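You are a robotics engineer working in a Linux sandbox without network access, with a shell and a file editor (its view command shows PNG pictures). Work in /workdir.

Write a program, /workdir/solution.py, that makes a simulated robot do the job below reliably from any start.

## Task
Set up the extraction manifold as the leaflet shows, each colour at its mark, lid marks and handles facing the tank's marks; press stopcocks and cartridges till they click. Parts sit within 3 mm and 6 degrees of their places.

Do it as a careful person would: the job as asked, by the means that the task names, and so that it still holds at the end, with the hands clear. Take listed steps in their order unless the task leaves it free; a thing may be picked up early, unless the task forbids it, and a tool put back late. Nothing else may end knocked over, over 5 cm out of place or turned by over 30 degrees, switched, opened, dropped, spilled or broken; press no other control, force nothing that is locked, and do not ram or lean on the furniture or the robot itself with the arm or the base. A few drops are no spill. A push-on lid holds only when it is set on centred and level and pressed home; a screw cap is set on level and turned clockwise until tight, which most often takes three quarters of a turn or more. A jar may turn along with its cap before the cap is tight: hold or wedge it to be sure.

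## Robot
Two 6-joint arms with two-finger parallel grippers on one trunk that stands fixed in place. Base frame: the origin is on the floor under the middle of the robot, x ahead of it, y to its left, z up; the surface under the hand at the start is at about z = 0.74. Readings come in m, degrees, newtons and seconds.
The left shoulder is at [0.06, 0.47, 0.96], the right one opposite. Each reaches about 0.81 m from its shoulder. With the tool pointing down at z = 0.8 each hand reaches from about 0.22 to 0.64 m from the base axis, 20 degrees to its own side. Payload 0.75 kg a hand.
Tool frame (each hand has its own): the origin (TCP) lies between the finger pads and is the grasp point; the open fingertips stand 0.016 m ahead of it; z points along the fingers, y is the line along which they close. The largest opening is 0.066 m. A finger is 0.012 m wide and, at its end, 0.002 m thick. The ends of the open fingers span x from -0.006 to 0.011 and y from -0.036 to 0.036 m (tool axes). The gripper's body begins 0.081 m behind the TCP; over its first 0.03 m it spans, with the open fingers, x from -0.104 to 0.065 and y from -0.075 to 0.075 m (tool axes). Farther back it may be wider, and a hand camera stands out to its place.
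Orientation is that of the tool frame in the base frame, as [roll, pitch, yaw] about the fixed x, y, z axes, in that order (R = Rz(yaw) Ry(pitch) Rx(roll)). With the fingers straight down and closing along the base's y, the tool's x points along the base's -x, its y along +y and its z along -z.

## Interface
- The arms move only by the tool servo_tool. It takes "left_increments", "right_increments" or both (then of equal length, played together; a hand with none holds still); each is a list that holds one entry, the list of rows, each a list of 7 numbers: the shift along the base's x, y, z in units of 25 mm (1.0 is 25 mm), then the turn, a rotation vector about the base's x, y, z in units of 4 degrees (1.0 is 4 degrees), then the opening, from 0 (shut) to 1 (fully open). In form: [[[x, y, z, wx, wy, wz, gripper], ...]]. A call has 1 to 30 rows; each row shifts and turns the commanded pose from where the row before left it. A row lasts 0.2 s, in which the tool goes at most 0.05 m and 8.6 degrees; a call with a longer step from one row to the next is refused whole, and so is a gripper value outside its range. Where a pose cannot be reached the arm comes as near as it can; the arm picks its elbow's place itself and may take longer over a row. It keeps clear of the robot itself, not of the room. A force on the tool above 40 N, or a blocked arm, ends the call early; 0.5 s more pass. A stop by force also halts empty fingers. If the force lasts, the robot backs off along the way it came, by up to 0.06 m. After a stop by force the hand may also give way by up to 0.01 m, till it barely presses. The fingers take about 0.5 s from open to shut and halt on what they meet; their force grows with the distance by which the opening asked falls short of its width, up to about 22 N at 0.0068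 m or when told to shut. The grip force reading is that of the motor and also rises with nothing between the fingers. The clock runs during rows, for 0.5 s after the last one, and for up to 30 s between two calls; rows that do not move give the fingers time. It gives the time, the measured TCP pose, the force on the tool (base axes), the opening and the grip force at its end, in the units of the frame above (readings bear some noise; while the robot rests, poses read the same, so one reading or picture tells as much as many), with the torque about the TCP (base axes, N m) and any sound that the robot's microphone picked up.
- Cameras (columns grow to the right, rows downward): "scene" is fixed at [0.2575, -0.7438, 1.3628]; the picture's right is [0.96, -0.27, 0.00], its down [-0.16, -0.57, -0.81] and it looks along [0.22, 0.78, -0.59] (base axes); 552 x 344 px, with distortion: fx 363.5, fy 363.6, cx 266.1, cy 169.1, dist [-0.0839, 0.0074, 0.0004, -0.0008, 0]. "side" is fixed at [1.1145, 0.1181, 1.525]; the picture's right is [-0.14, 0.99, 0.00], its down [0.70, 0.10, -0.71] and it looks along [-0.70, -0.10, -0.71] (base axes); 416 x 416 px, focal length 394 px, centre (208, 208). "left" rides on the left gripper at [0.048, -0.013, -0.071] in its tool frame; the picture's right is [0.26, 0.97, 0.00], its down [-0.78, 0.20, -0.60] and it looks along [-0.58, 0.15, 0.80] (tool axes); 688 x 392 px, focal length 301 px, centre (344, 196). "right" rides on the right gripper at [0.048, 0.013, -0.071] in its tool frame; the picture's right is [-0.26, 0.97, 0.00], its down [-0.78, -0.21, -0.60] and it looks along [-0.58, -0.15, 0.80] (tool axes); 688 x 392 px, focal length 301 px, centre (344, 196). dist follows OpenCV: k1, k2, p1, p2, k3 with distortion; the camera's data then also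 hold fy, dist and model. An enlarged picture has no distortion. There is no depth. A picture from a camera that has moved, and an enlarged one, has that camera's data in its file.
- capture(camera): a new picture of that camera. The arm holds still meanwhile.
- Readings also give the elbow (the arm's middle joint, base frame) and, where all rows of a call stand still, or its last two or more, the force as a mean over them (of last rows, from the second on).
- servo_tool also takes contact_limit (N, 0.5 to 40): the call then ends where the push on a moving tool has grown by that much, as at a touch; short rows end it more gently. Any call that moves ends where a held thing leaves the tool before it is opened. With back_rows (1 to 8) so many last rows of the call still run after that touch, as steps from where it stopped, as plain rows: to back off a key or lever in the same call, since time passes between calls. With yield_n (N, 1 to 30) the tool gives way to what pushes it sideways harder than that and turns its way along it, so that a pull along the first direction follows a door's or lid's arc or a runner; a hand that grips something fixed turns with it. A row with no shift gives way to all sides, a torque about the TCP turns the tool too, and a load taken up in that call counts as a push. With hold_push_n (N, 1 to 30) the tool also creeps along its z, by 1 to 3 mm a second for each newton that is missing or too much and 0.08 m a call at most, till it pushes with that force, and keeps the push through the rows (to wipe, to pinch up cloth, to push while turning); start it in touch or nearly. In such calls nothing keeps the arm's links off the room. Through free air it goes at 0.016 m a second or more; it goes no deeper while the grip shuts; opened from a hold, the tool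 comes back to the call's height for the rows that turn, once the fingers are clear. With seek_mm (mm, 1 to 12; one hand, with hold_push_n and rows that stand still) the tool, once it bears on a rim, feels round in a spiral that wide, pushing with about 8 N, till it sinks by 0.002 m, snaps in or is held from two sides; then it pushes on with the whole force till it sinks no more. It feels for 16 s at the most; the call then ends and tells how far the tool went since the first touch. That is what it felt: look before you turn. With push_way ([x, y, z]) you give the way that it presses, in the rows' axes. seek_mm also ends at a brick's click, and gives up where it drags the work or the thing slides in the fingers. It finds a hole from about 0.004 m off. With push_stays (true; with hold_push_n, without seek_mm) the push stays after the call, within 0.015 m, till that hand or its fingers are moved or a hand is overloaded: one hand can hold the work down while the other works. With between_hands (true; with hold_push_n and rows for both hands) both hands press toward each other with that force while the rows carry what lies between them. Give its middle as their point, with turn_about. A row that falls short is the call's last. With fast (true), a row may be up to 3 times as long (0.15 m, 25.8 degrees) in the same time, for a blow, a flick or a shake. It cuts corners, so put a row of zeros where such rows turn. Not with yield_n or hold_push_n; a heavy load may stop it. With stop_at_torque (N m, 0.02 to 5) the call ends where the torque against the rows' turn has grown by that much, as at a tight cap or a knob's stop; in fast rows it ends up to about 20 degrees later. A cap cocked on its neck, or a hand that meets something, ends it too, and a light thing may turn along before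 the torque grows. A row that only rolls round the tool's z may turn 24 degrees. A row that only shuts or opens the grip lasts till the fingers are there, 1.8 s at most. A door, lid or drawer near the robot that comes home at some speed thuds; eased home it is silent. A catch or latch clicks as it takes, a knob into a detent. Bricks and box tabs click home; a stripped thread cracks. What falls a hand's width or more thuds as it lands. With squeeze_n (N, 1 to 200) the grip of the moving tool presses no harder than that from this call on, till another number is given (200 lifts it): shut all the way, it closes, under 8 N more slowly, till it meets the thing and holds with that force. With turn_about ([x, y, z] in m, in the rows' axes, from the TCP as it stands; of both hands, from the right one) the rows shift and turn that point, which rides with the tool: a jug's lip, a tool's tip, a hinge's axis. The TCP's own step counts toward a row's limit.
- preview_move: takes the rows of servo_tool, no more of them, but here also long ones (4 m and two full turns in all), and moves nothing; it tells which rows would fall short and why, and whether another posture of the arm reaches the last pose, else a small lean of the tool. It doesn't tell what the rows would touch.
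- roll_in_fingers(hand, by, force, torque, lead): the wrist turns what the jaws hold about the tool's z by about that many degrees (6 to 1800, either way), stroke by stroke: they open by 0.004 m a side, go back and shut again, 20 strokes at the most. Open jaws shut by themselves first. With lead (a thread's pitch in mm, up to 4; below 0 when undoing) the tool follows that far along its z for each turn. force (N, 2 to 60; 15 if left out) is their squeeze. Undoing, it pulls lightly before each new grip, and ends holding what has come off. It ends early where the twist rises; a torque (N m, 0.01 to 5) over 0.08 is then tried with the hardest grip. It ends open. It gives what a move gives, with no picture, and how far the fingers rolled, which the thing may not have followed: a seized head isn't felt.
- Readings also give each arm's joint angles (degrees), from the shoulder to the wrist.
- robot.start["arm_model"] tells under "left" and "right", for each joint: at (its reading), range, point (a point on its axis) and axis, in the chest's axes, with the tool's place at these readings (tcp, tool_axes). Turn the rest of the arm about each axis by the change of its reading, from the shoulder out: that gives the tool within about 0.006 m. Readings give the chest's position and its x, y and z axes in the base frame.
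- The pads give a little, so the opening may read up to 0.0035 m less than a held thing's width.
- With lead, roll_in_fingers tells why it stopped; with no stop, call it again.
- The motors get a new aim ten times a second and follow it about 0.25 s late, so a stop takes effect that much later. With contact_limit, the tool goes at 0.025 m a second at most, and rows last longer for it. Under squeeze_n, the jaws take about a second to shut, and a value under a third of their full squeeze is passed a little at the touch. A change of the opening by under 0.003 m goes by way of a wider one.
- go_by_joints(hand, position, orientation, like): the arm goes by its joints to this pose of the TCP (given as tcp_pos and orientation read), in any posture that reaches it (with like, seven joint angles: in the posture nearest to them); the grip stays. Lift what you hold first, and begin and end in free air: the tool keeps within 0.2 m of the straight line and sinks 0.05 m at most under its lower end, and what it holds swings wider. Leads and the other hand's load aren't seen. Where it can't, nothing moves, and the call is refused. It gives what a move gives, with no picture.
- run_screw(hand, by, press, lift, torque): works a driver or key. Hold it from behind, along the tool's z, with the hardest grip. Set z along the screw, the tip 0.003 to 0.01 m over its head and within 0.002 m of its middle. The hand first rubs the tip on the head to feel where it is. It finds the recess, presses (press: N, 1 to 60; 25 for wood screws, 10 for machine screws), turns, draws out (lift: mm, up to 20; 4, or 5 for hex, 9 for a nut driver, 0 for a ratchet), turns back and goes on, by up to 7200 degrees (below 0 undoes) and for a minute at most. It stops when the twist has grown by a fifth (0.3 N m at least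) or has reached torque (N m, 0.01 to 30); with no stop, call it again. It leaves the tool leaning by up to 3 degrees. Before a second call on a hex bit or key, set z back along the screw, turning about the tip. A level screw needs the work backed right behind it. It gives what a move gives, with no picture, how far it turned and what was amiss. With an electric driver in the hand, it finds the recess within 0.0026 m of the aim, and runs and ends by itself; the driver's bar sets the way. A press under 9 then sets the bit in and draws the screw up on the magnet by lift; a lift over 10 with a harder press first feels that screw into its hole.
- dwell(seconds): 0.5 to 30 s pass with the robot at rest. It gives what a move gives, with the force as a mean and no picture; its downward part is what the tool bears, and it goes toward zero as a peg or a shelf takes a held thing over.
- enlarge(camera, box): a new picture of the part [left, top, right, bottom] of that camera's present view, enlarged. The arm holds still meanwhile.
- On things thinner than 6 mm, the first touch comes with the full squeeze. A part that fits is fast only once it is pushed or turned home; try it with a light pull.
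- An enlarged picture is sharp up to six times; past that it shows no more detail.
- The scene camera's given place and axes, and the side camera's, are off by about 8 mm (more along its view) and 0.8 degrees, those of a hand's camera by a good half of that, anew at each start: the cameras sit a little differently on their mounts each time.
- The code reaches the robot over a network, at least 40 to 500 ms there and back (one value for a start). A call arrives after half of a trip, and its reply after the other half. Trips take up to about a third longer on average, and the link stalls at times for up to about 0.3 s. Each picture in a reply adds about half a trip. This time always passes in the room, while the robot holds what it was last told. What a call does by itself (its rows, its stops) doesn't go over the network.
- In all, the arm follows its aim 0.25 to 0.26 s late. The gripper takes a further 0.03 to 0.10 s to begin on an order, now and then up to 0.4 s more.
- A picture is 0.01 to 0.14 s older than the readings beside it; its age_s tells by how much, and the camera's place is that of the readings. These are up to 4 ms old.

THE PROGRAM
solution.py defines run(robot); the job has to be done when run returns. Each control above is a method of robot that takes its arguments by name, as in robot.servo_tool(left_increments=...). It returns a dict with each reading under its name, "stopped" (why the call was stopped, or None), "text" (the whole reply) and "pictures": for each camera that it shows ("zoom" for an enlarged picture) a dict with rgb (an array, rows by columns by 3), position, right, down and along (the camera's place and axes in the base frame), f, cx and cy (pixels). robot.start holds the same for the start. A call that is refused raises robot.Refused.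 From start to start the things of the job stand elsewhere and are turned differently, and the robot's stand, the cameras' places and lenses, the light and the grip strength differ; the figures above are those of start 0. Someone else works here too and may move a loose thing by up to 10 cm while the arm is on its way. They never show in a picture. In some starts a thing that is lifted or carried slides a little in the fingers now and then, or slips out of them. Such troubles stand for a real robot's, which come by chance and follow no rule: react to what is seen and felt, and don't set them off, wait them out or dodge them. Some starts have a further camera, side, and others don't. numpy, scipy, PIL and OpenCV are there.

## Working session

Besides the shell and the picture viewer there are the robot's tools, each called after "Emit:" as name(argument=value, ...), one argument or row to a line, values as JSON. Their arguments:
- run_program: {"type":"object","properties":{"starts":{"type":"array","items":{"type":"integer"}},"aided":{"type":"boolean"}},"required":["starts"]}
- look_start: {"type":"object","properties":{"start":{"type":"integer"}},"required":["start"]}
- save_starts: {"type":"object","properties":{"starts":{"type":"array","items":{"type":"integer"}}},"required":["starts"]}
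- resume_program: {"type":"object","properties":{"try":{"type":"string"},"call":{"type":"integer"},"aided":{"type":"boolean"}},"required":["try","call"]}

Start 0 reads:
time: 0.0
left_tcp_pos: [0.3712, 0.1909, 0.979]
left_orientation: [179.2, -0.9, 179.8]
left_wrist_force: [0.5, 0.2, 0.6]
left_wrist_torque: [0.02, 0.02, -0.01]
left_gripper_width: 0.0661
left_grasp_force: 0.0
left_joint angles: [41.9, 13.5, 0.0, 87.8, 0.0, 79.9, 41.6]
left_elbow: [0.155, 0.384, 1.238]
right_tcp_pos: [0.3345, -0.1119, 1.0205]
right_orientation: [-179.0, -0.7, -179.8]
right_wrist_force: [0.5, 0.7, -0.4]
right_wrist_torque: [0.02, -0.03, -0.04]
right_gripper_width: 0.0661
right_grasp_force: 0.1
right_joint angles: [52.5, 19.3, 0.0, 71.3, 0.0, 90.6, 52.3]
right_elbow: [0.155, -0.3469, 1.223]
chest position: [-0.0001, -0.0002, 0.96]
chest axes: [[1.0, 0.0004, 0.0], [-0.0004, 1.0, 0.0], [0.0, 0.0, 1.0]]
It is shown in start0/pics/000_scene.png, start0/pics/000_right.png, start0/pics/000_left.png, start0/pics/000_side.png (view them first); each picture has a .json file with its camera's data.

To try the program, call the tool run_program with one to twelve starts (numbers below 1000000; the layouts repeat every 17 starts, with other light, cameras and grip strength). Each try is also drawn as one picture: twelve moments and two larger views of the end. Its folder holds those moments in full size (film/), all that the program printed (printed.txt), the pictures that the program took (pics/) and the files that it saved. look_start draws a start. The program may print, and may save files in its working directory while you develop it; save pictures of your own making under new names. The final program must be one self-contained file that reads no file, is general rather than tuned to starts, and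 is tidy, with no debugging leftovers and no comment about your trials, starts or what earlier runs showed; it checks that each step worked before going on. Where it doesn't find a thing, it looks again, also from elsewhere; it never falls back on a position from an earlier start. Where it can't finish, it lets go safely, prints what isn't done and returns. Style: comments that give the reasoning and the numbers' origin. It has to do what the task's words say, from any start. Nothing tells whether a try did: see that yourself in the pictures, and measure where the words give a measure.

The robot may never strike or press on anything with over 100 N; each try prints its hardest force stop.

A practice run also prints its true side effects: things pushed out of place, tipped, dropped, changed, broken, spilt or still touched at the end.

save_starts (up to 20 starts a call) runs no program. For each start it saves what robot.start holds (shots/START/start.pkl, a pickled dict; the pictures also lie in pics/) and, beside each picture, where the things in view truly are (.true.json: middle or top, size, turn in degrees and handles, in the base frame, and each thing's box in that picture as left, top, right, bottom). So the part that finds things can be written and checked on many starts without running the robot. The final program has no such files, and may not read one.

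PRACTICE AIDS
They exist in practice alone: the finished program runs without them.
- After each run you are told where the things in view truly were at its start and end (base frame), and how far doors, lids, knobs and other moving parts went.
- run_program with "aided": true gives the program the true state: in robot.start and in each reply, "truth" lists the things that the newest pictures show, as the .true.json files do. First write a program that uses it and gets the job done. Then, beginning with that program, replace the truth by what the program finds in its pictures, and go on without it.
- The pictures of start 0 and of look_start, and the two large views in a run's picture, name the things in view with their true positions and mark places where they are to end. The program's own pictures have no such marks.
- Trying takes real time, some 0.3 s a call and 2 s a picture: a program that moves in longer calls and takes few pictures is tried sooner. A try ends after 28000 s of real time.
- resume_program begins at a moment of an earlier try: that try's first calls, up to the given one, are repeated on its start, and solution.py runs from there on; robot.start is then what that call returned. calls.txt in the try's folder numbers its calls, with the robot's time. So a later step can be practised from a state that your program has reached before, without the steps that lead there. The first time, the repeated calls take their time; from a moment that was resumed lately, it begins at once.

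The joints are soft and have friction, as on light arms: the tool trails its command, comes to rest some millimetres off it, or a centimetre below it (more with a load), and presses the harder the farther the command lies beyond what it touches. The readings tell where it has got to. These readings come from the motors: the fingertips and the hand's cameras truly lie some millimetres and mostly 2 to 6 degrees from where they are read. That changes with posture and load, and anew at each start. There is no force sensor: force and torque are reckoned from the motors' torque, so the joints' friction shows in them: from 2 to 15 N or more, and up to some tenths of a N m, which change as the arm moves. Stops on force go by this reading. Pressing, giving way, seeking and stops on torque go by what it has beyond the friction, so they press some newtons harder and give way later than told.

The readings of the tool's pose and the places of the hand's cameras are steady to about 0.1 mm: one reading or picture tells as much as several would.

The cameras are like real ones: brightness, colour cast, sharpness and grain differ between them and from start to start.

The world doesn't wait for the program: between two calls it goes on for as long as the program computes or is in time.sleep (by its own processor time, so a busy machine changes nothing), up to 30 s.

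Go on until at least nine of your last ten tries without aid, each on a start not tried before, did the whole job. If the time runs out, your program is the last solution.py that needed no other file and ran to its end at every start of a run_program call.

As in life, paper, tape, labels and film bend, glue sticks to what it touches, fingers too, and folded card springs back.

```bash
cd /workdir; ls -laR . | head -50; for f in start0/pics/*.json; do echo $f; cat $f; echo; done; nproc; free -g; python3 -V
```

```text
.:
total 16
drwxr-xr-x  4 agent agent 4096 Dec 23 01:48 .
drwxr-xr-x 22 root  root  4096 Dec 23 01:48 ..
drwxr-xr-x  2 agent agent 4096 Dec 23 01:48 pics
drwxr-xr-x  3 agent agent 4096 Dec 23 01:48 start0

./pics:
total 8
drwxr-xr-x 2 agent agent 4096 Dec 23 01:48 .
drwxr-xr-x 4 agent agent 4096 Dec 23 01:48 ..

./start0:
total 12
drwxr-xr-x 3 agent agent 4096 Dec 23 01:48 .
drwxr-xr-x 4 agent agent 4096 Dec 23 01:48 ..
drwxr-xr-x 2 agent agent 4096 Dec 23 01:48 pics

./start0/pics:
total 1344
drwxr-xr-x 2 agent agent   4096 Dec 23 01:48 .
drwxr-xr-x 3 agent agent   4096 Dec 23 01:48 ..
-rw-r--r-- 1 agent agent    197 Jan  1  1970 000_left.json
-rw-r--r-- 1 agent agent 343186 Jan  1  1970 000_left.png
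-rw-r--r-- 1 agent agent    200 Jan  1  1970 000_right.json
-rw-r--r-- 1 agent agent 379067 Jan  1  1970 000_right.png
-rw-r--r-- 1 agent agent    277 Jan  1  1970 000_scene.json
-rw-r--r-- 1 agent agent 312101 Jan  1  1970 000_scene.png
-rw-r--r-- 1 agent agent    197 Jan  1  1970 000_side.json
-rw-r--r-- 1 agent agent 308261 Jan  1  1970 000_side.png
start0/pics/000_left.json
{"position": [0.3236, 0.1773, 1.0515], "right": [-0.2524, 0.9674, 0.0188], "down": [0.7868, 0.1939, 0.586], "along": [0.5632, 0.1627, -0.8101], "f": 300.7, "cx": 344.0, "cy": 196.0, "age_s": 0.079}
start0/pics/000_right.json
{"position": [0.2861, -0.0977, 1.0933], "right": [0.2517, 0.9676, -0.0194], "down": [0.7845, -0.1923, 0.5895], "along": [0.5666, -0.1636, -0.8075], "f": 300.7, "cx": 344.0, "cy": 196.0, "age_s": 0.07}
start0/pics/000_scene.json
{"position": [0.2575, -0.7438, 1.3628], "right": [0.9632, -0.2689, 0.0], "down": [-0.1587, -0.5686, -0.8072], "along": [0.217, 0.7775, -0.5903], "f": 363.5, "cx": 266.1, "cy": 169.1, "fy": 363.6, "dist": [-0.0839, 0.0074, 0.0004, -0.0008, 0], "model": "radial", "age_s": 0.067}
start0/pics/000_side.json
{"position": [1.1145, 0.1181, 1.525], "right": [-0.1374, 0.9905, 0.0], "down": [0.7002, 0.0971, -0.7073], "along": [-0.7006, -0.0972, -0.7069], "f": 393.5, "cx": 208.0, "cy": 208.0, "age_s": 0.074}
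2
               total        used        free      shared  buff/cache   available
Mem:               3           0           3           0           0           3
Swap:              0           0           0
Python 3.13.15
```

View /workdir/start0/pics/000_scene.png

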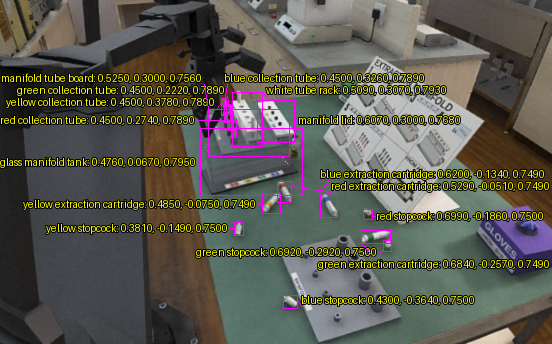

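View /workdir/start0/pics/000_right.png

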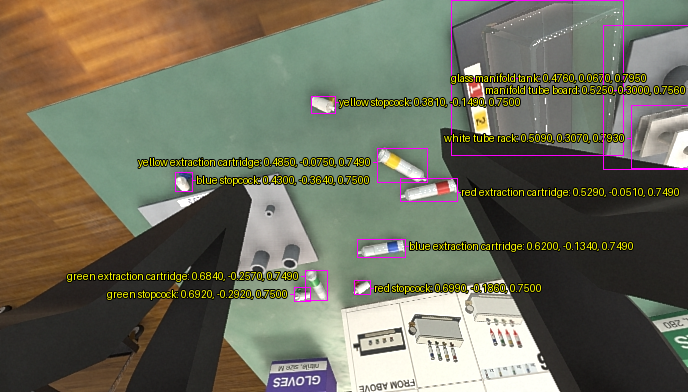

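View /workdir/start0/pics/000_left.png

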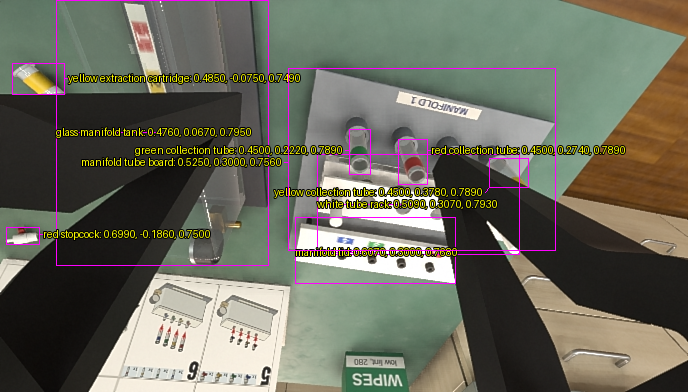

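View /workdir/start0/pics/000_side.png

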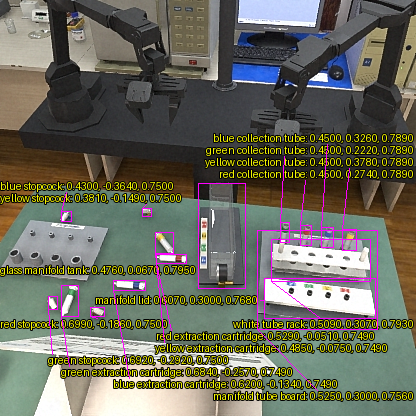

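Emit:
save_starts(
  starts=[0,1,2,3,4,5,6,7,8,9,10,11,12,13,14,15,16],
)

```text
shots/0: start.pkl, pics/000_scene.true.json, pics/000_right.true.json, pics/000_left.true.json, pics/000_side.true.json
shots/1: start.pkl, pics/000_scene.true.json, pics/000_right.true.json, pics/000_left.true.json, pics/000_side.true.json
shots/2: start.pkl, pics/000_scene.true.json, pics/000_right.true.json, pics/000_left.true.json, pics/000_side.true.json
shots/3: start.pkl, pics/000_scene.true.json, pics/000_right.true.json, pics/000_left.true.json, pics/000_side.true.json
shots/4: start.pkl, pics/000_scene.true.json, pics/000_right.true.json, pics/000_left.true.json, pics/000_side.true.json
shots/5: start.pkl, pics/000_scene.true.json, pics/000_right.true.json, pics/000_left.true.json, pics/000_side.true.json
shots/6: start.pkl, pics/000_scene.true.json, pics/000_right.true.json, pics/000_left.true.json, pics/000_side.true.json
shots/7: start.pkl, pics/000_scene.true.json, pics/000_right.true.json, pics/000_left.true.json, pics/000_side.true.json
shots/8: start.pkl, pics/000_scene.true.json, pics/000_right.true.json, pics/000_left.true.json, pics/000_side.true.json
shots/9: start.pkl, pics/000_scene.true.json, pics/000_right.true.json, pics/000_left.true.json, pics/000_side.true.json
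shots/10: start.pkl, pics/000_scene.true.json, pics/000_right.true.json, pics/000_left.true.json, pics/000_side.true.json
shots/11: start.pkl, pics/000_scene.true.json, pics/000_right.true.json, pics/000_left.true.json, pics/000_side.true.json
shots/12: start.pkl, pics/000_scene.true.json, pics/000_right.true.json, pics/000_left.true.json, pics/000_side.true.json
shots/13: start.pkl, pics/000_scene.true.json, pics/000_right.true.json, pics/000_left.true.json, pics/000_side.true.json
shots/14: start.pkl, pics/000_scene.true.json, pics/000_right.true.json, pics/000_left.true.json, pics/000_side.true.json
shots/15: start.pkl, pics/000_scene.true.json, pics/000_right.true.json, pics/000_left.true.json, pics/000_side.true.json
shots/16: start.pkl, pics/000_scene.true.json, pics/000_right.true.json, pics/000_left.true.json, pics/000_side.true.json
```

```bash
cd /workdir; ls -R shots/0; cat shots/0/pics/000_side.true.json; python3 -c "
import pickle,pprint
d=pickle.load(open('shots/0/start.pkl','rb'))
for k,v in d.items():
    if k=='pictures':
        for c,p in v.items(): print(c,{a:(b.shape if a=='rgb' else b) for a,b in p.items()})
    else: print(k,v)
"; pip list 2>/dev/null
```

```text
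shots/0:
pics
start.pkl

shots/0/pics:
000_left.json
000_left.png
000_left.true.json
000_right.json
000_right.png
000_right.true.json
000_scene.json
000_scene.png
000_scene.true.json
000_side.json
000_side.png
000_side.true.json
{"time_s": 0.0, "things": [{"name": "glass manifold tank", "centre": [0.476, 0.067, 0.795], "size": [0.288, 0.11, 0.11], "yaw": 8.0, "tilt": 0, "foot_top_z": [0.74, 0.85], "box": [198, 183, 245, 288]}, {"name": "white tube rack", "centre": [0.509, 0.307, 0.793], "size": [0.222, 0.046, 0.09], "yaw": -89.0, "tilt": 0, "foot_top_z": [0.748, 0.838], "box": [271, 239, 370, 281]}, {"name": "manifold lid", "centre": [0.607, 0.3, 0.768], "size": [0.236, 0.06, 0.041], "yaw": -90.0, "tilt": 0, "foot_top_z": [0.748, 0.789], "box": [264, 278, 375, 318]}, {"name": "red collection tube", "centre": [0.45, 0.274, 0.789], "size": [0.016, 0.016, 0.082], "yaw": -90.0, "tilt": 0, "foot_top_z": [0.748, 0.83], "box": [300, 224, 311, 245]}, {"name": "yellow collection tube", "centre": [0.45, 0.378, 0.789], "size": [0.016, 0.016, 0.082], "yaw": -90.0, "tilt": 0, "foot_top_z": [0.748, 0.83], "box": [342, 229, 355, 250]}, {"name": "green collection tube", "centre": [0.45, 0.222, 0.789], "size": [0.016, 0.016, 0.082], "yaw": -90.0, "tilt": 0, "foot_top_z": [0.748, 0.83], "box": [280, 222, 289, 242]}, {"name": "blue collection tube", "centre": [0.45, 0.326, 0.789], "size": [0.016, 0.016, 0.082], "yaw": -90.0, "tilt": 0, "foot_top_z": [0.748, 0.83], "box": [321, 227, 333, 247]}, {"name": "red stopcock", "centre": [0.699, -0.186, 0.75], "size": [0.016, 0.02, 0.029], "yaw": 176.0, "tilt": 124, "foot_top_z": [0.733, 0.767], "box": [90, 307, 104, 316]}, {"name": "red extraction cartridge", "centre": [0.529, -0.051, 0.749], "size": [0.02, 0.02, 0.073], "yaw": -178.0, "tilt": 88,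 "foot_top_z": [0.738, 0.76], "box": [156, 254, 186, 263]}, {"name": "yellow stopcock", "centre": [0.381, -0.149, 0.75], "size": [0.016, 0.02, 0.029], "yaw": -25.0, "tilt": 124, "foot_top_z": [0.733, 0.767], "box": [142, 208, 151, 216]}, {"name": "yellow extraction cartridge", "centre": [0.485, -0.075, 0.749], "size": [0.02, 0.02, 0.073], "yaw": -47.0, "tilt": 88, "foot_top_z": [0.738, 0.76], "box": [155, 232, 173, 253]}, {"name": "green stopcock", "centre": [0.692, -0.292, 0.75], "size": [0.016, 0.02, 0.029], "yaw": 136.0, "tilt": 124, "foot_top_z": [0.733, 0.767], "box": [48, 296, 57, 309]}, {"name": "green extraction cartridge", "centre": [0.684, -0.257, 0.749], "size": [0.02, 0.02, 0.073], "yaw": -88.0, "tilt": 88, "foot_top_z": [0.738, 0.76], "box": [61, 285, 78, 316]}, {"name": "blue stopcock", "centre": [0.43, -0.364, 0.75], "size": [0.016, 0.02, 0.029], "yaw": 57.0, "tilt": 124, "foot_top_z": [0.733, 0.767], "box": [61, 211, 71, 221]}, {"name": "blue extraction cartridge", "centre": [0.62, -0.134, 0.749], "size": [0.02, 0.02, 0.073], "yaw": -179.0, "tilt": 88, "foot_top_z": [0.738, 0.76], "box": [113, 280, 145, 290]}, {"name": "manifold tube board", "centre": [0.525, 0.3, 0.756], "size": [0.26, 0.25, 0.032], "yaw": -90.0, "tilt": 0, "foot_top_z": [0.74, 0.772], "box": [257, 230, 377, 329]}]}stopped None
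text time: 0.0
left_tcp_pos: [0.3712, 0.1909, 0.979]
left_orientation: [179.2, -0.9, 179.8]
left_wrist_force: [0.5, 0.2, 0.6]
left_wrist_torque: [0.02, 0.02, -0.01]
left_gripper_width: 0.0661
left_grasp_force: 0.0
left_joint angles: [41.9, 13.5, 0.0, 87.8, 0.0, 79.9, 41.6]
left_elbow: [0.155, 0.384, 1.238]
right_tcp_pos: [0.3345, -0.1119, 1.0205]
right_orientation: [-179.0, -0.7, -179.8]
right_wrist_force: [0.5, 0.7, -0.4]
right_wrist_torque: [0.02, -0.03, -0.04]
right_gripper_width: 0.0661
right_grasp_force: 0.1
right_joint angles: [52.5, 19.3, 0.0, 71.3, 0.0, 90.6, 52.3]
right_elbow: [0.155, -0.3469, 1.223]
chest position: [-0.0001, -0.0002, 0.96]
chest axes: [[1.0, 0.0004, 0.0], [-0.0004, 1.0, 0.0], [0.0, 0.0, 1.0]]
time 0.0
left_tcp_pos [0.3712, 0.1909, 0.979]
left_orientation [179.2, -0.9, 179.8]
left_wrist_force [0.5, 0.2, 0.6]
left_wrist_torque [0.02, 0.02, -0.01]
left_gripper_width 0.0661
left_grasp_force 0.0
left_joint angles [41.9, 13.5, 0.0, 87.8, 0.0, 79.9, 41.6]
left_elbow [0.155, 0.384, 1.238]
right_tcp_pos [0.3345, -0.1119, 1.0205]
right_orientation [-179.0, -0.7, -179.8]
right_wrist_force [0.5, 0.7, -0.4]
right_wrist_torque [0.02, -0.03, -0.04]
right_gripper_width 0.0661
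right_grasp_force 0.1
right_joint angles [52.5, 19.3, 0.0, 71.3, 0.0, 90.6, 52.3]
right_elbow [0.155, -0.3469, 1.223]
chest position [-0.0001, -0.0002, 0.96]
chest axes [[1.0, 0.0004, 0.0], [-0.0004, 1.0, 0.0], [0.0, 0.0, 1.0]]
scene {'position': array([ 0.2575, -0.7438,  1.3628]), 'right': array([ 0.9632, -0.2689,  0.    ]), 'down': array([-0.1587, -0.5686, -0.8072]), 'along': array([ 0.217 ,  0.7775, -0.5903]), 'f': 363.5, 'cx': 266.1, 'cy': 169.1, 'fy': 363.6, 'dist': array([-0.0839,  0.0074,  0.0004, -0.0008,  0.    ]), 'model': 'radial', 'age_s': 0.067, 'rgb': (344, 552, 3)}
right {'position': array([ 0.2861, -0.0977,  1.0933]), 'right': array([ 0.2517,  0.9676, -0.0194]), 'down': array([ 0.7845, -0.1923,  0.5895]), 'along': array([ 0.5666, -0.1636, -0.8075]), 'f': 300.7, 'cx': 344.0, 'cy': 196.0, 'age_s': 0.07, 'rgb': (392, 688, 3)}
left {'position': array([0.3236, 0.1773, 1.0515]), 'right': array([-0.2524,  0.9674,  0.0188]), 'down': array([0.7868, 0.1939, 0.586 ]), 'along': array([ 0.5632,  0.1627, -0.8101]), 'f': 300.7, 'cx': 344.0, 'cy': 196.0, 'age_s': 0.079, 'rgb': (392, 688, 3)}
side {'position': array([1.1145, 0.1181, 1.525 ]), 'right': array([-0.1374,  0.9905,  0.    ]), 'down': array([ 0.7002,  0.0971, -0.7073]), 'along': array([-0.7006, -0.0972, -0.7069]), 'f': 393.5, 'cx': 208.0, 'cy': 208.0, 'age_s': 0.074, 'rgb': (416, 416, 3)}
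arm_model {'left': {'at': [41.89, 13.55, 0.0, 87.78, 0.02, 79.93, 41.6], 'range': [[-175.0, 175.0], [-104.0, 70.0], [0.0, 0.0], [2.0, 178.0], [-175.0, 175.0], [-105.0, 126.0], [-175.0, 175.0]], 'point': [[0.06, 0.47, -0.048], [0.06, 0.47, 0.0], [0.06, 0.47, 0.0], [0.1554, 0.3844, 0.2777], [0.3014, 0.2535, 0.2384], [0.3744, 0.188, 0.2188], [0.3726, 0.1895, 0.1141]], 'axis': [[0.0, 0.0, -1.0], [0.6677, 0.7444, 0.0], [0.0, 0.0, 0.0], [0.6677, 0.7444, 0.0], [-0.7299, 0.6547, 0.1964], [0.6677, 0.7444, -0.0003], [0.0165, -0.0144, 0.9998]], 'slides': [False, False, False, False, False, False, False], 'tcp': [0.3711, 0.1909, 0.0191], 'tool_axes': [[-0.9999, 0.0042, 0.0158], [0.0044, 0.9999, 0.0143], [-0.0157, 0.0144, -0.9998]]}, 'right': {'at': [52.55, 19.29, 0.0, 71.33, -0.03, 90.58, 52.29], 'range': [[-175.0, 175.0], [-104.0, 70.0], [0.0, 0.0], [2.0, 178.0], [-175.0, 175.0], [-105.0, 126.0], [-175.0, 175.0]], 'point': [[0.06, -0.47, -0.0481], [0.06, -0.47, 0.0], [0.06, -0.47, 0.0], [0.1544, -0.3467, 0.2635], [0.2761, -0.1879, 0.2613], [0.3369, -0.1086, 0.2602], [0.3356, -0.1103, 0.1555]], 'axis': [[0.0, 0.0, 1.0], [-0.7939, 0.6081, 0.0], [0.0, 0.0, 0.0], [-0.7939, 0.6081, 0.0], [0.6081, 0.7938, -0.0108], [-0.7939, 0.6081, -0.0005], [-0.0123, -0.017, -0.9998]], 'slides': [False, False, False, False, False, False, False], 'tcp': [0.3345, -0.1119, 0.0605], 'tool_axes': [[-0.9999, -0.0035, 0.0116], [-0.0037, 0.9999, -0.0169], [-0.0115, -0.017, -0.9998]]}}
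```

```bash
cd /workdir; cat > tab.py <<'E'
import json,glob,pickle
for s in range(17):
    T={}
    for f in glob.glob(f'shots/{s}/pics/*.true.json'):
        for t in json.load(open(f))['things']: T[t['name']]=t
    d=pickle.load(open(f'shots/{s}/start.pkl','rb'))
    print('==',s,{c:p['position'].round(2).tolist() for c,p in d['pictures'].items() if c in('scene','side')},d['left_tcp_pos'],d['right_tcp_pos'])
    for n in sorted(T,key=lambda n:n.split()[::-1]):
        t=T[n]; print('  ',n[:22].ljust(22),t['centre'],t['yaw'],t['tilt'], t['size'] if s<3 else '', {k:v for k,v in t.items() if k not in('name','centre','size','yaw','tilt','foot_top_z','box')} or '')
E
python3 tab.py | head -120
python3 -c "
from PIL import Image
ims=[Image.open(f'shots/{s}/pics/000_scene.png') for s in range(17)]
print([i.size for i in ims])
W=Image.new('RGB',(552*3,344*3))
for i in range(9): W.paste(ims[i],((i%3)*552,(i//3)*344))
W.save('/tmp/a.png')
"
```

```text
== 0 {'scene': [0.26, -0.74, 1.36], 'side': [1.11, 0.12, 1.52]} [0.3712, 0.1909, 0.979] [0.3345, -0.1119, 1.0205]
   manifold tube board    [0.525, 0.3, 0.756] -90.0 0 [0.26, 0.25, 0.032] 
   blue extraction cartri [0.62, -0.134, 0.749] -179.0 88 [0.02, 0.02, 0.073] 
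   green extraction cartr [0.684, -0.257, 0.749] -88.0 88 [0.02, 0.02, 0.073] 
   red extraction cartrid [0.529, -0.051, 0.749] -178.0 88 [0.02, 0.02, 0.073] 
   yellow extraction cart [0.485, -0.075, 0.749] -47.0 88 [0.02, 0.02, 0.073] 
   manifold lid           [0.607, 0.3, 0.768] -90.0 0 [0.236, 0.06, 0.041] 
   white tube rack        [0.509, 0.307, 0.793] -89.0 0 [0.222, 0.046, 0.09] 
   blue stopcock          [0.43, -0.364, 0.75] 57.0 124 [0.016, 0.02, 0.029] 
   green stopcock         [0.692, -0.292, 0.75] 136.0 124 [0.016, 0.02, 0.029] 
   red stopcock           [0.699, -0.186, 0.75] 176.0 124 [0.016, 0.02, 0.029] 
   yellow stopcock        [0.381, -0.149, 0.75] -25.0 124 [0.016, 0.02, 0.029] 
   glass manifold tank    [0.476, 0.067, 0.795] 8.0 0 [0.288, 0.11, 0.11] 
   blue collection tube   [0.45, 0.326, 0.789] -90.0 0 [0.016, 0.016, 0.082] 
   green collection tube  [0.45, 0.222, 0.789] -90.0 0 [0.016, 0.016, 0.082] 
   red collection tube    [0.45, 0.274, 0.789] -90.0 0 [0.016, 0.016, 0.082] 
   yellow collection tube [0.45, 0.378, 0.789] -90.0 0 [0.016, 0.016, 0.082] 
== 1 {'scene': [0.26, -0.79, 1.42], 'side': [0.9, -0.33, 1.63]} [0.4015, 0.2127, 0.9985] [0.3445, -0.0723, 1.0123]
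   manifold tube board    [0.425, 0.3, 0.756] -90.0 0 [0.26, 0.25, 0.032] 
   blue extraction cartri [0.339, 0.013, 0.749] -162.0 88 [0.02, 0.02, 0.073] 
   green extraction cartr [0.319, -0.084, 0.749] 146.0 88 [0.02, 0.02, 0.073] 
   red extraction cartrid [0.55, -0.309, 0.749] 164.0 88 [0.02, 0.02, 0.073] 
   yellow extraction cart [0.496, -0.404, 0.756] -162.0 90 [0.02, 0.02, 0.073] 
   manifold lid           [0.507, 0.3, 0.768] -90.0 0 [0.236, 0.06, 0.041] 
   white tube rack        [0.425, 0.3, 0.793] -90.0 0 [0.222, 0.046, 0.09] 
   blue stopcock          [0.259, -0.334, 0.75] -126.0 124 [0.016, 0.02, 0.029] 
   green stopcock         [0.454, -0.275, 0.757] 96.0 41 [0.016, 0.02, 0.029] 
   red stopcock           [0.298, -0.365, 0.75] -105.0 124 [0.016, 0.02, 0.029] 
   yellow stopcock        [0.612, -0.103, 0.75] 145.0 124 [0.016, 0.02, 0.029] 
   glass manifold tank    [0.475, -0.016, 0.795] -77.0 0 [0.288, 0.11, 0.11] 
   blue collection tube   [0.35, 0.326, 0.789] -90.0 0 [0.016, 0.016, 0.082] 
   green collection tube  [0.35, 0.222, 0.789] -90.0 0 [0.016, 0.016, 0.082] 
   red collection tube    [0.35, 0.274, 0.789] -90.0 0 [0.016, 0.016, 0.082] 
   yellow collection tube [0.35, 0.378, 0.789] -90.0 0 [0.016, 0.016, 0.082] 
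== 2 {'scene': [0.18, -0.68, 1.97], 'side': [0.82, -0.34, 1.69]} [0.3262, 0.1374, 1.0367] [0.3704, -0.1913, 1.0274]
   manifold cartridge boa [0.476, -0.352, 0.759] -92.0 0 [0.22, 0.17, 0.038] 
   blue extraction cartri [0.326, -0.299, 0.749] 45.0 88 [0.02, 0.02, 0.073] 
   green extraction cartr [0.582, -0.361, 0.752] -92.0 80 [0.02, 0.02, 0.073] 
   red extraction cartrid [0.607, -0.314, 0.749] -1.0 88 [0.02, 0.02, 0.073] 
   yellow extraction cart [0.49, -0.267, 0.757] 126.0 88 [0.02, 0.02, 0.073] 
   manifold lid           [0.557, 0.25, 0.768] -90.0 0 [0.236, 0.06, 0.041] 
   white tube rack        [0.326, 0.319, 0.79] -86.0 10 [0.222, 0.046, 0.09] 
   blue stopcock          [0.603, -0.041, 0.75] -159.0 124 [0.016, 0.02, 0.029] 
   green stopcock         [0.295, -0.36, 0.75] -62.0 124 [0.016, 0.02, 0.029] 
   red stopcock           [0.297, -0.219, 0.75] -119.0 124 [0.016, 0.02, 0.029] 
   yellow stopcock        [0.419, -0.061, 0.75] 61.0 124 [0.016, 0.02, 0.029] 
   glass manifold tank    [0.51, -0.06, 0.795] -94.0 0 [0.288, 0.11, 0.11] 
   blue collection tube   [0.4, 0.276, 0.789] -90.0 0 [0.016, 0.016, 0.082] 
   green collection tube  [0.4, 0.172, 0.789] -90.0 0 [0.016, 0.016, 0.082] 
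   red collection tube    [0.4, 0.224, 0.789] -90.0 0 [0.016, 0.016, 0.082] 
   yellow collection tube [0.4, 0.328, 0.789] -90.0 0 [0.016, 0.016, 0.082] 
== 3 {'scene': [0.99, 0.34, 1.59], 'side': [-0.04, -1.02, 2.23]} [0.3895, 0.1495, 0.9772] [0.318, -0.1549, 1.0266]
   manifold tube board    [0.525, 0.25, 0.756] -90.0 0  
   blue extraction cartri [0.426, -0.438, 0.749] -169.0 88  
   green extraction cartr [0.606, -0.249, 0.756] 27.0 90  
   red extraction cartrid [0.69, -0.156, 0.749] -166.0 88  
   yellow extraction cart [0.407, -0.305, 0.749] -133.0 88  
   manifold lid           [0.607, 0.25, 0.768] -90.0 0  
   white tube rack        [0.449, 0.02, 0.789] -79.0 2  
   blue stopcock          [0.628, -0.388, 0.747] 138.0 90  
   green stopcock         [0.639, -0.453, 0.75] -90.0 124  
   red stopcock           [0.52, -0.48, 0.75] -11.0 124  
   yellow stopcock        [0.568, -0.507, 0.75] -51.0 124  
   glass manifold tank    [0.57, -0.05, 0.795] -90.0 0  
   blue collection tube   [0.45, 0.276, 0.789] -90.0 0  
   green collection tube  [0.45, 0.172, 0.789] -90.0 0  
   red collection tube    [0.45, 0.224, 0.789] -90.0 0  
   yellow collection tube [0.45, 0.328, 0.789] -90.0 0  
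== 4 {'scene': [-0.13, -0.73, 1.81], 'side': [0.56, 0.6, 1.65]} [0.3432, 0.2387, 1.0056] [0.3466, -0.0586, 1.0151]
   manifold tube board    [0.475, 0.35, 0.756] -90.0 0  
   blue extraction cartri [0.37, -0.202, 0.752] 135.0 80  
   green extraction cartr [0.465, -0.387, 0.753] -179.0 79  
   red extraction cartrid [0.537, -0.389, 0.749] -104.0 88  
   yellow extraction cart [0.426, -0.099, 0.749] 29.0 88  
   manifold lid           [0.557, 0.35, 0.768] -90.0 0  
   white tube rack        [0.337, 0.35, 0.791] 92.0 17  
   blue stopcock          [0.566, -0.206, 0.75] -84.0 90  
   green stopcock         [0.391, -0.389, 0.75] 119.0 124  
   red stopcock           [0.499, -0.038, 0.75] -33.0 124  
   yellow stopcock        [0.637, -0.114, 0.75] 15.0 124  
   glass manifold tank    [0.439, 0.084, 0.795] 6.0 0  
   blue collection tube   [0.4, 0.376, 0.789] -90.0 0  
   green collection tube  [0.4, 0.272, 0.789] -90.0 0  
   red collection tube    [0.4, 0.324, 0.789] -90.0 0  
   yellow collection tube [0.4, 0.428, 0.789] -90.0 0  
== 5 {'scene': [0.25, -0.51, 1.66], 'side': [-0.27, 0.8, 2.24]} [0.3688, 0.1972, 1.014] [0.3819, -0.1666, 0.978]
   manifold cartridge boa [0.521, -0.258, 0.759] -90.0 0  
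   blue extraction cartri [0.455, -0.104, 0.749] -64.0 88  
   green extraction cartr [0.631, -0.329, 0.752] -118.0 81  
   red extraction cartrid [0.644, -0.291, 0.749] 96.0 88  
   yellow extraction cart [0.628, -0.144, 0.749] 43.0 88  
   manifold lid           [0.607, 0.35, 0.768] -90.0 0  
   white tube rack        [0.525, 0.35, 0.793] -90.0 0  
   blue stopcock          [0.363, -0.328, 0.75] -39.0 124  
   green stopcock         [0.408, -0.043, 0.75] -161.0 124  
   red stopcock           [0.623, -0.385, 0.75] -129.0 124  
   yellow stopcock        [0.62, -0.223, 0.751] -59.0 103  
   glass manifold tank    [0.586, 0.041, 0.795] -97.0 0  
   blue collection tube   [0.45, 0.376, 0.789] -90.0 0  
   green collection tube  [0.45, 0.272, 0.789] -90.0 0  
   red collection tube    [0.45, 0.324, 0.789] -90.0 0  
   yellow collection tube [0.45, 0.428, 0.789] -90.0 0  
== 6 {'scene': [1.03, -0.38, 1.52], 'side': [-0.24, -1.23, 1.99]} [0.3277, 0.1325, 1.0332] [0.2638, -0.1193, 1.0878]
   manifold tube board    [0.425, 0.3, 0.756] -90.0 0  
   blue extraction cartri [0.484, -0.458, 0.749] -20.0 88  
   green extraction cartr [0.596, -0.145, 0.749] -4.0 88  
   red extraction cartrid [0.529, -0.335, 0.749] -13.0 88  
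   yellow extraction cart [0.357, -0.154, 0.749] 21.0 88  
   manifold lid           [0.507, 0.3, 0.768] -90.0 0  
   white tube rack        [0.425, 0.3, 0.793] -90.0 0  
   blue stopcock          [0.546, -0.203, 0.75] 110.0 124  
   green stopcock         [0.53, -0.094, 0.75] -158.0 124  
   red stopcock           [0.303, -0.198, 0.75] 0.0 124  
   yellow stopcock        [0.296, -0.401, 0.75] -113.0 124  
   glass manifold tank    [0.436, 0.009, 0.795] -13.0 0  
   blue collection tube   [0.35, 0.326, 0.789] -90.0 0  
   green collection tube  [0.35, 0.222, 0.789] -90.0 0  
   red collection tube    [0.35, 0.274, 0.789] -90.0 0  
   yellow collection tube [0.35, 0.378, 0.789] -90.0 0  
== 7 {'scene': [-0.27, -0.96, 2.15], 'side': [0.84, -0.73, 1.91]} [0.3394, 0.0983, 1.0416] [0.3506, -0.2265, 1.0021]
[(552, 344), (552, 344), (552, 344), (552, 344), (552, 344), (552, 344), (552, 344), (552, 344), (552, 344), (552, 344), (552, 344), (552, 344), (552, 344), (552, 344), (552, 344), (552, 344), (552, 344)]Exception ignored on flushing sys.stdout:
BrokenPipeError: [Errno 32] Broken pipe
```

View /tmp/a.png

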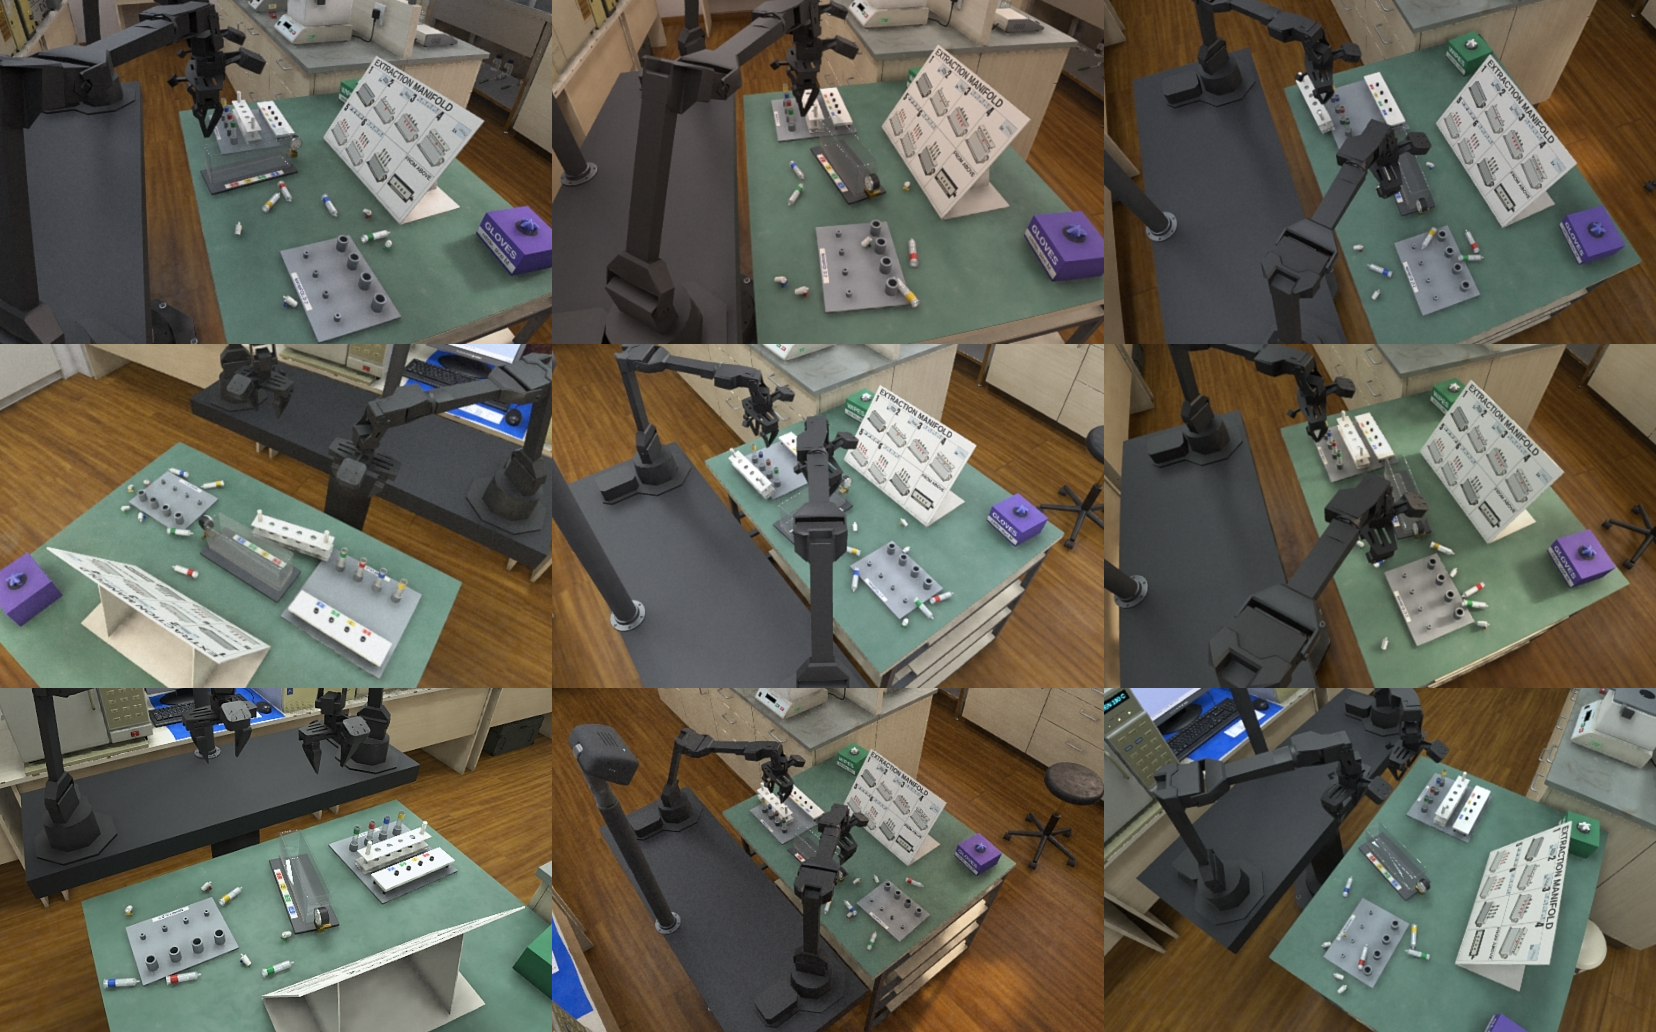

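```bash
cd /workdir; python3 tab.py | tail -n +120 | grep -v "collection" | sed 's/extraction//; s/  */ /g'
python3 -c "
from PIL import Image
ims=[Image.open(f'shots/{s}/pics/000_scene.png') for s in range(9,17)]
W=Image.new('RGB',(552*3,344*3))
for i in range(8): W.paste(ims[i],((i%3)*552,(i//3)*344))
W.save('/tmp/a.png')
"
```

```text
== 7 {'scene': [-0.27, -0.96, 2.15], 'side': [0.84, -0.73, 1.91]} [0.3394, 0.0983, 1.0416] [0.3506, -0.2265, 1.0021]
 manifold cartridge boa [0.492, -0.4, 0.759] -87.0 0 
 blue cartri [0.37, -0.293, 0.749] -6.0 88 
 green cartr [0.342, -0.45, 0.749] -61.0 88 
 red cartrid [0.641, -0.366, 0.749] -155.0 88 
 yellow cart [0.308, -0.238, 0.749] 126.0 88 
 manifold lid [0.557, 0.25, 0.768] -90.0 0 
 white tube rack [0.445, 0.311, 0.793] -91.0 0 
 blue stopcock [0.517, -0.033, 0.75] 47.0 124 
 green stopcock [0.534, -0.257, 0.75] -8.0 124 
 red stopcock [0.342, -0.322, 0.75] 109.0 124 
 yellow stopcock [0.47, -0.22, 0.75] -105.0 124 
 glass manifold tank [0.411, -0.06, 0.795] -88.0 0 
== 8 {'scene': [0.64, -0.59, 1.68], 'side': [-0.51, 0.87, 1.94]} [0.3448, 0.0765, 1.0018] [0.3086, -0.1732, 1.0549]
 manifold tube board [0.475, 0.25, 0.756] -90.0 0 
 blue cartri [0.327, -0.238, 0.749] 6.0 88 
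 green cartr [0.621, -0.32, 0.749] 105.0 88 
 red cartrid [0.492, -0.408, 0.757] 16.0 88 
 yellow cart [0.59, -0.28, 0.749] -155.0 88 
 manifold lid [0.557, 0.25, 0.768] -90.0 0 
 white tube rack [0.475, 0.25, 0.793] -90.0 0 
 blue stopcock [0.377, -0.439, 0.75] 146.0 124 
 green stopcock [0.491, -0.512, 0.75] -25.0 124 
 red stopcock [0.458, -0.493, 0.75] 104.0 124 
 yellow stopcock [0.405, -0.386, 0.757] 144.0 41 
 glass manifold tank [0.429, -0.098, 0.795] -21.0 0 
== 9 {'scene': [0.2, -0.73, 1.47], 'side': [1.02, -0.48, 1.47]} [0.3673, 0.1994, 1.0018] [0.2788, -0.0758, 1.0635]
 manifold tube board [0.475, 0.35, 0.756] -90.0 0 
 blue cartri [0.358, -0.128, 0.749] 41.0 88 
 green cartr [0.34, -0.278, 0.749] -133.0 88 
 red cartrid [0.307, -0.146, 0.749] 101.0 88 
 yellow cart [0.409, -0.423, 0.749] -122.0 88 
 manifold lid [0.557, 0.35, 0.768] -90.0 0 
 white tube rack [0.381, 0.076, 0.785] 69.0 0 
 blue stopcock [0.361, -0.326, 0.75] 139.0 124 
 green stopcock [0.58, -0.21, 0.75] 180.0 124 
 red stopcock [0.523, -0.138, 0.749] -70.0 90 
 yellow stopcock [0.482, -0.188, 0.757] -29.0 41 
 glass manifold tank [0.528, 0.039, 0.795] -84.0 0 
== 10 {'scene': [-0.58, -0.79, 2.17], 'side': [0.89, -0.63, 1.4]} [0.3206, 0.1507, 1.0317] [0.2669, -0.1115, 1.0611]
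 manifold tube board [0.375, 0.35, 0.756] -90.0 0 
 blue cartri [0.495, 0.091, 0.749] 9.0 88 
 green cartr [0.358, -0.406, 0.749] 84.0 88 
 red cartrid [0.303, -0.424, 0.749] -123.0 88 
 yellow cart [0.529, -0.399, 0.749] 18.0 88 
 manifold lid [0.457, 0.35, 0.768] -90.0 0 
 white tube rack [0.375, 0.35, 0.793] -90.0 0 
 blue stopcock [0.283, -0.123, 0.747] 88.0 90 
 green stopcock [0.371, -0.36, 0.757] 32.0 41 
 red stopcock [0.52, -0.276, 0.75] 3.0 124 
 yellow stopcock [0.307, -0.194, 0.757] 112.0 41 
 glass manifold tank [0.361, 0.04, 0.795] -68.0 0 
== 11 {'scene': [0.29, -0.46, 1.71], 'side': [1.02, -0.4, 1.53]} [0.3022, 0.185, 1.0841] [0.34, -0.0896, 0.9769]
 manifold cartridge boa [0.525, -0.21, 0.759] -90.0 0 
 blue cartri [0.644, -0.089, 0.749] -120.0 88 
 green cartr [0.581, -0.348, 0.749] -66.0 88 
 red cartrid [0.53, -0.272, 0.757] 150.0 88 
 yellow cart [0.396, -0.094, 0.749] -144.0 88 
 manifold lid [0.607, 0.4, 0.768] -90.0 0 
 white tube rack [0.525, 0.4, 0.793] -90.0 0 
 blue stopcock [0.703, -0.26, 0.75] 91.0 124 
 green stopcock [0.474, 0.144, 0.75] 11.0 124 
 red stopcock [0.651, -0.206, 0.75] 115.0 124 
 yellow stopcock [0.433, -0.362, 0.75] 52.0 124 
 glass manifold tank [0.612, 0.096, 0.795] -84.0 0 
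== 12 {'scene': [-0.4, 0.96, 2.16], 'side': [0.93, -0.29, 1.62]} [0.427, 0.316, 1.0018] [0.3511, 0.0087, 0.9797]
 manifold tube board [0.425, 0.35, 0.756] -90.0 0 
 blue cartri [0.321, -0.378, 0.749] 7.0 88 
 green cartr [0.34, -0.035, 0.749] 77.0 88 
 red cartrid [0.559, -0.351, 0.749] 23.0 88 
 yellow cart [0.383, -0.404, 0.749] 55.0 88 
 manifold lid [0.507, 0.35, 0.768] -90.0 0 
 white tube rack [0.416, 0.383, 0.793] 97.0 0 
 blue stopcock [0.321, -0.209, 0.747] 10.0 90 
 green stopcock [0.427, -0.254, 0.757] 31.0 41 
 red stopcock [0.322, -0.309, 0.747] 122.0 90 
 yellow stopcock [0.281, 0.064, 0.75] -174.0 124 
 glass manifold tank [0.465, 0.041, 0.795] 107.0 0 
== 13 {'scene': [0.1, -0.5, 1.66], 'side': [0.91, 0.4, 1.66]} [0.4016, 0.2686, 1.0353] [0.3336, -0.1155, 0.979]
 manifold tube board [0.475, 0.35, 0.756] -90.0 0 
 blue cartri [0.597, -0.324, 0.749] 94.0 88 
 green cartr [0.501, -0.107, 0.749] 25.0 88 
 red cartrid [0.361, -0.236, 0.751] -92.0 92 
 yellow cart [0.51, -0.384, 0.749] 84.0 88 
 manifold lid [0.557, 0.35, 0.768] -90.0 0 
 white tube rack [0.49, 0.398, 0.793] -90.0 0 
 blue stopcock [0.638, -0.136, 0.75] 71.0 124 
 green stopcock [0.469, -0.257, 0.757] -32.0 41 
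 red stopcock [0.402, -0.267, 0.757] 113.0 41 
 yellow stopcock [0.493, -0.412, 0.75] -172.0 124 
 glass manifold tank [0.43, 0.049, 0.795] 167.0 0 
== 14 {'scene': [0.73, 0.63, 1.49], 'side': [-0.85, -1.2, 2.24]} [0.3335, 0.1173, 1.0025] [0.3314, -0.1204, 1.015]
 manifold tube board [0.475, 0.3, 0.756] -90.0 0 
 blue cartri [0.59, -0.343, 0.749] 178.0 88 
 green cartr [0.431, -0.458, 0.749] 79.0 88 
 red cartrid [0.367, -0.15, 0.749] 135.0 88 
 yellow cart [0.335, -0.239, 0.749] -1.0 88 
 manifold lid [0.336, 0.034, 0.76] 94.0 0 
 white tube rack [0.475, 0.3, 0.793] -90.0 0 
 blue stopcock [0.388, 0.009, 0.75] -129.0 124 
 green stopcock [0.577, -0.409, 0.75] -65.0 124 
 red stopcock [0.402, -0.25, 0.757] -3.0 41 
 yellow stopcock [0.453, -0.071, 0.75] 76.0 124 
 glass manifold tank [0.555, -0.031, 0.795] -86.0 0 
== 15 {'scene': [0.93, -0.24, 1.68], 'side': [0.22, -0.6, 1.69]} [0.3418, 0.0869, 1.001] [0.369, -0.1944, 1.0079]
 manifold tube board [0.475, 0.25, 0.756] -90.0 0 
 blue cartri [0.467, -0.494, 0.752] 136.0 80 
 green cartr [0.376, -0.291, 0.749] -168.0 88 
 red cartrid [0.455, -0.079, 0.749] 88.0 88 
 yellow cart [0.54, -0.457, 0.756] -161.0 87 
 manifold lid [0.557, 0.25, 0.768] -90.0 0 
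 white tube rack [0.467, 0.262, 0.793] 87.0 0 
 blue stopcock [0.39, -0.111, 0.75] -7.0 124 
 green stopcock [0.665, -0.357, 0.75] 69.0 124 
 red stopcock [0.571, -0.405, 0.757] 58.0 41 
 yellow stopcock [0.337, -0.226, 0.75] 171.0 124 
 glass manifold tank [0.573, -0.065, 0.795] 88.0 0 
== 16 {'scene': [-0.22, -0.97, 2.21], 'side': [0.97, 0.1, 1.65]} [0.2695, 0.1057, 1.0681] [0.3725, -0.1876, 0.9797]
 manifold cartridge boa [0.425, -0.31, 0.759] -90.0 0 
 blue cartri [0.341, -0.453, 0.749] 8.0 88 
 green cartr [0.31, -0.368, 0.749] -151.0 88 
 red cartrid [0.513, 0.06, 0.749] -104.0 88 
 yellow cart [0.517, -0.077, 0.749] -123.0 88 
 manifold lid [0.507, 0.3, 0.768] -90.0 0 
 white tube rack [0.425, 0.3, 0.793] -90.0 0 
 blue stopcock [0.481, -0.471, 0.75] 125.0 124 
 green stopcock [0.502, -0.18, 0.75] -94.0 124 
 red stopcock [0.47, -0.425, 0.75] -180.0 87 
 yellow stopcock [0.539, -0.38, 0.75] -78.0 124 
 glass manifold tank [0.343, -0.01, 0.795] -101.0 0 
```

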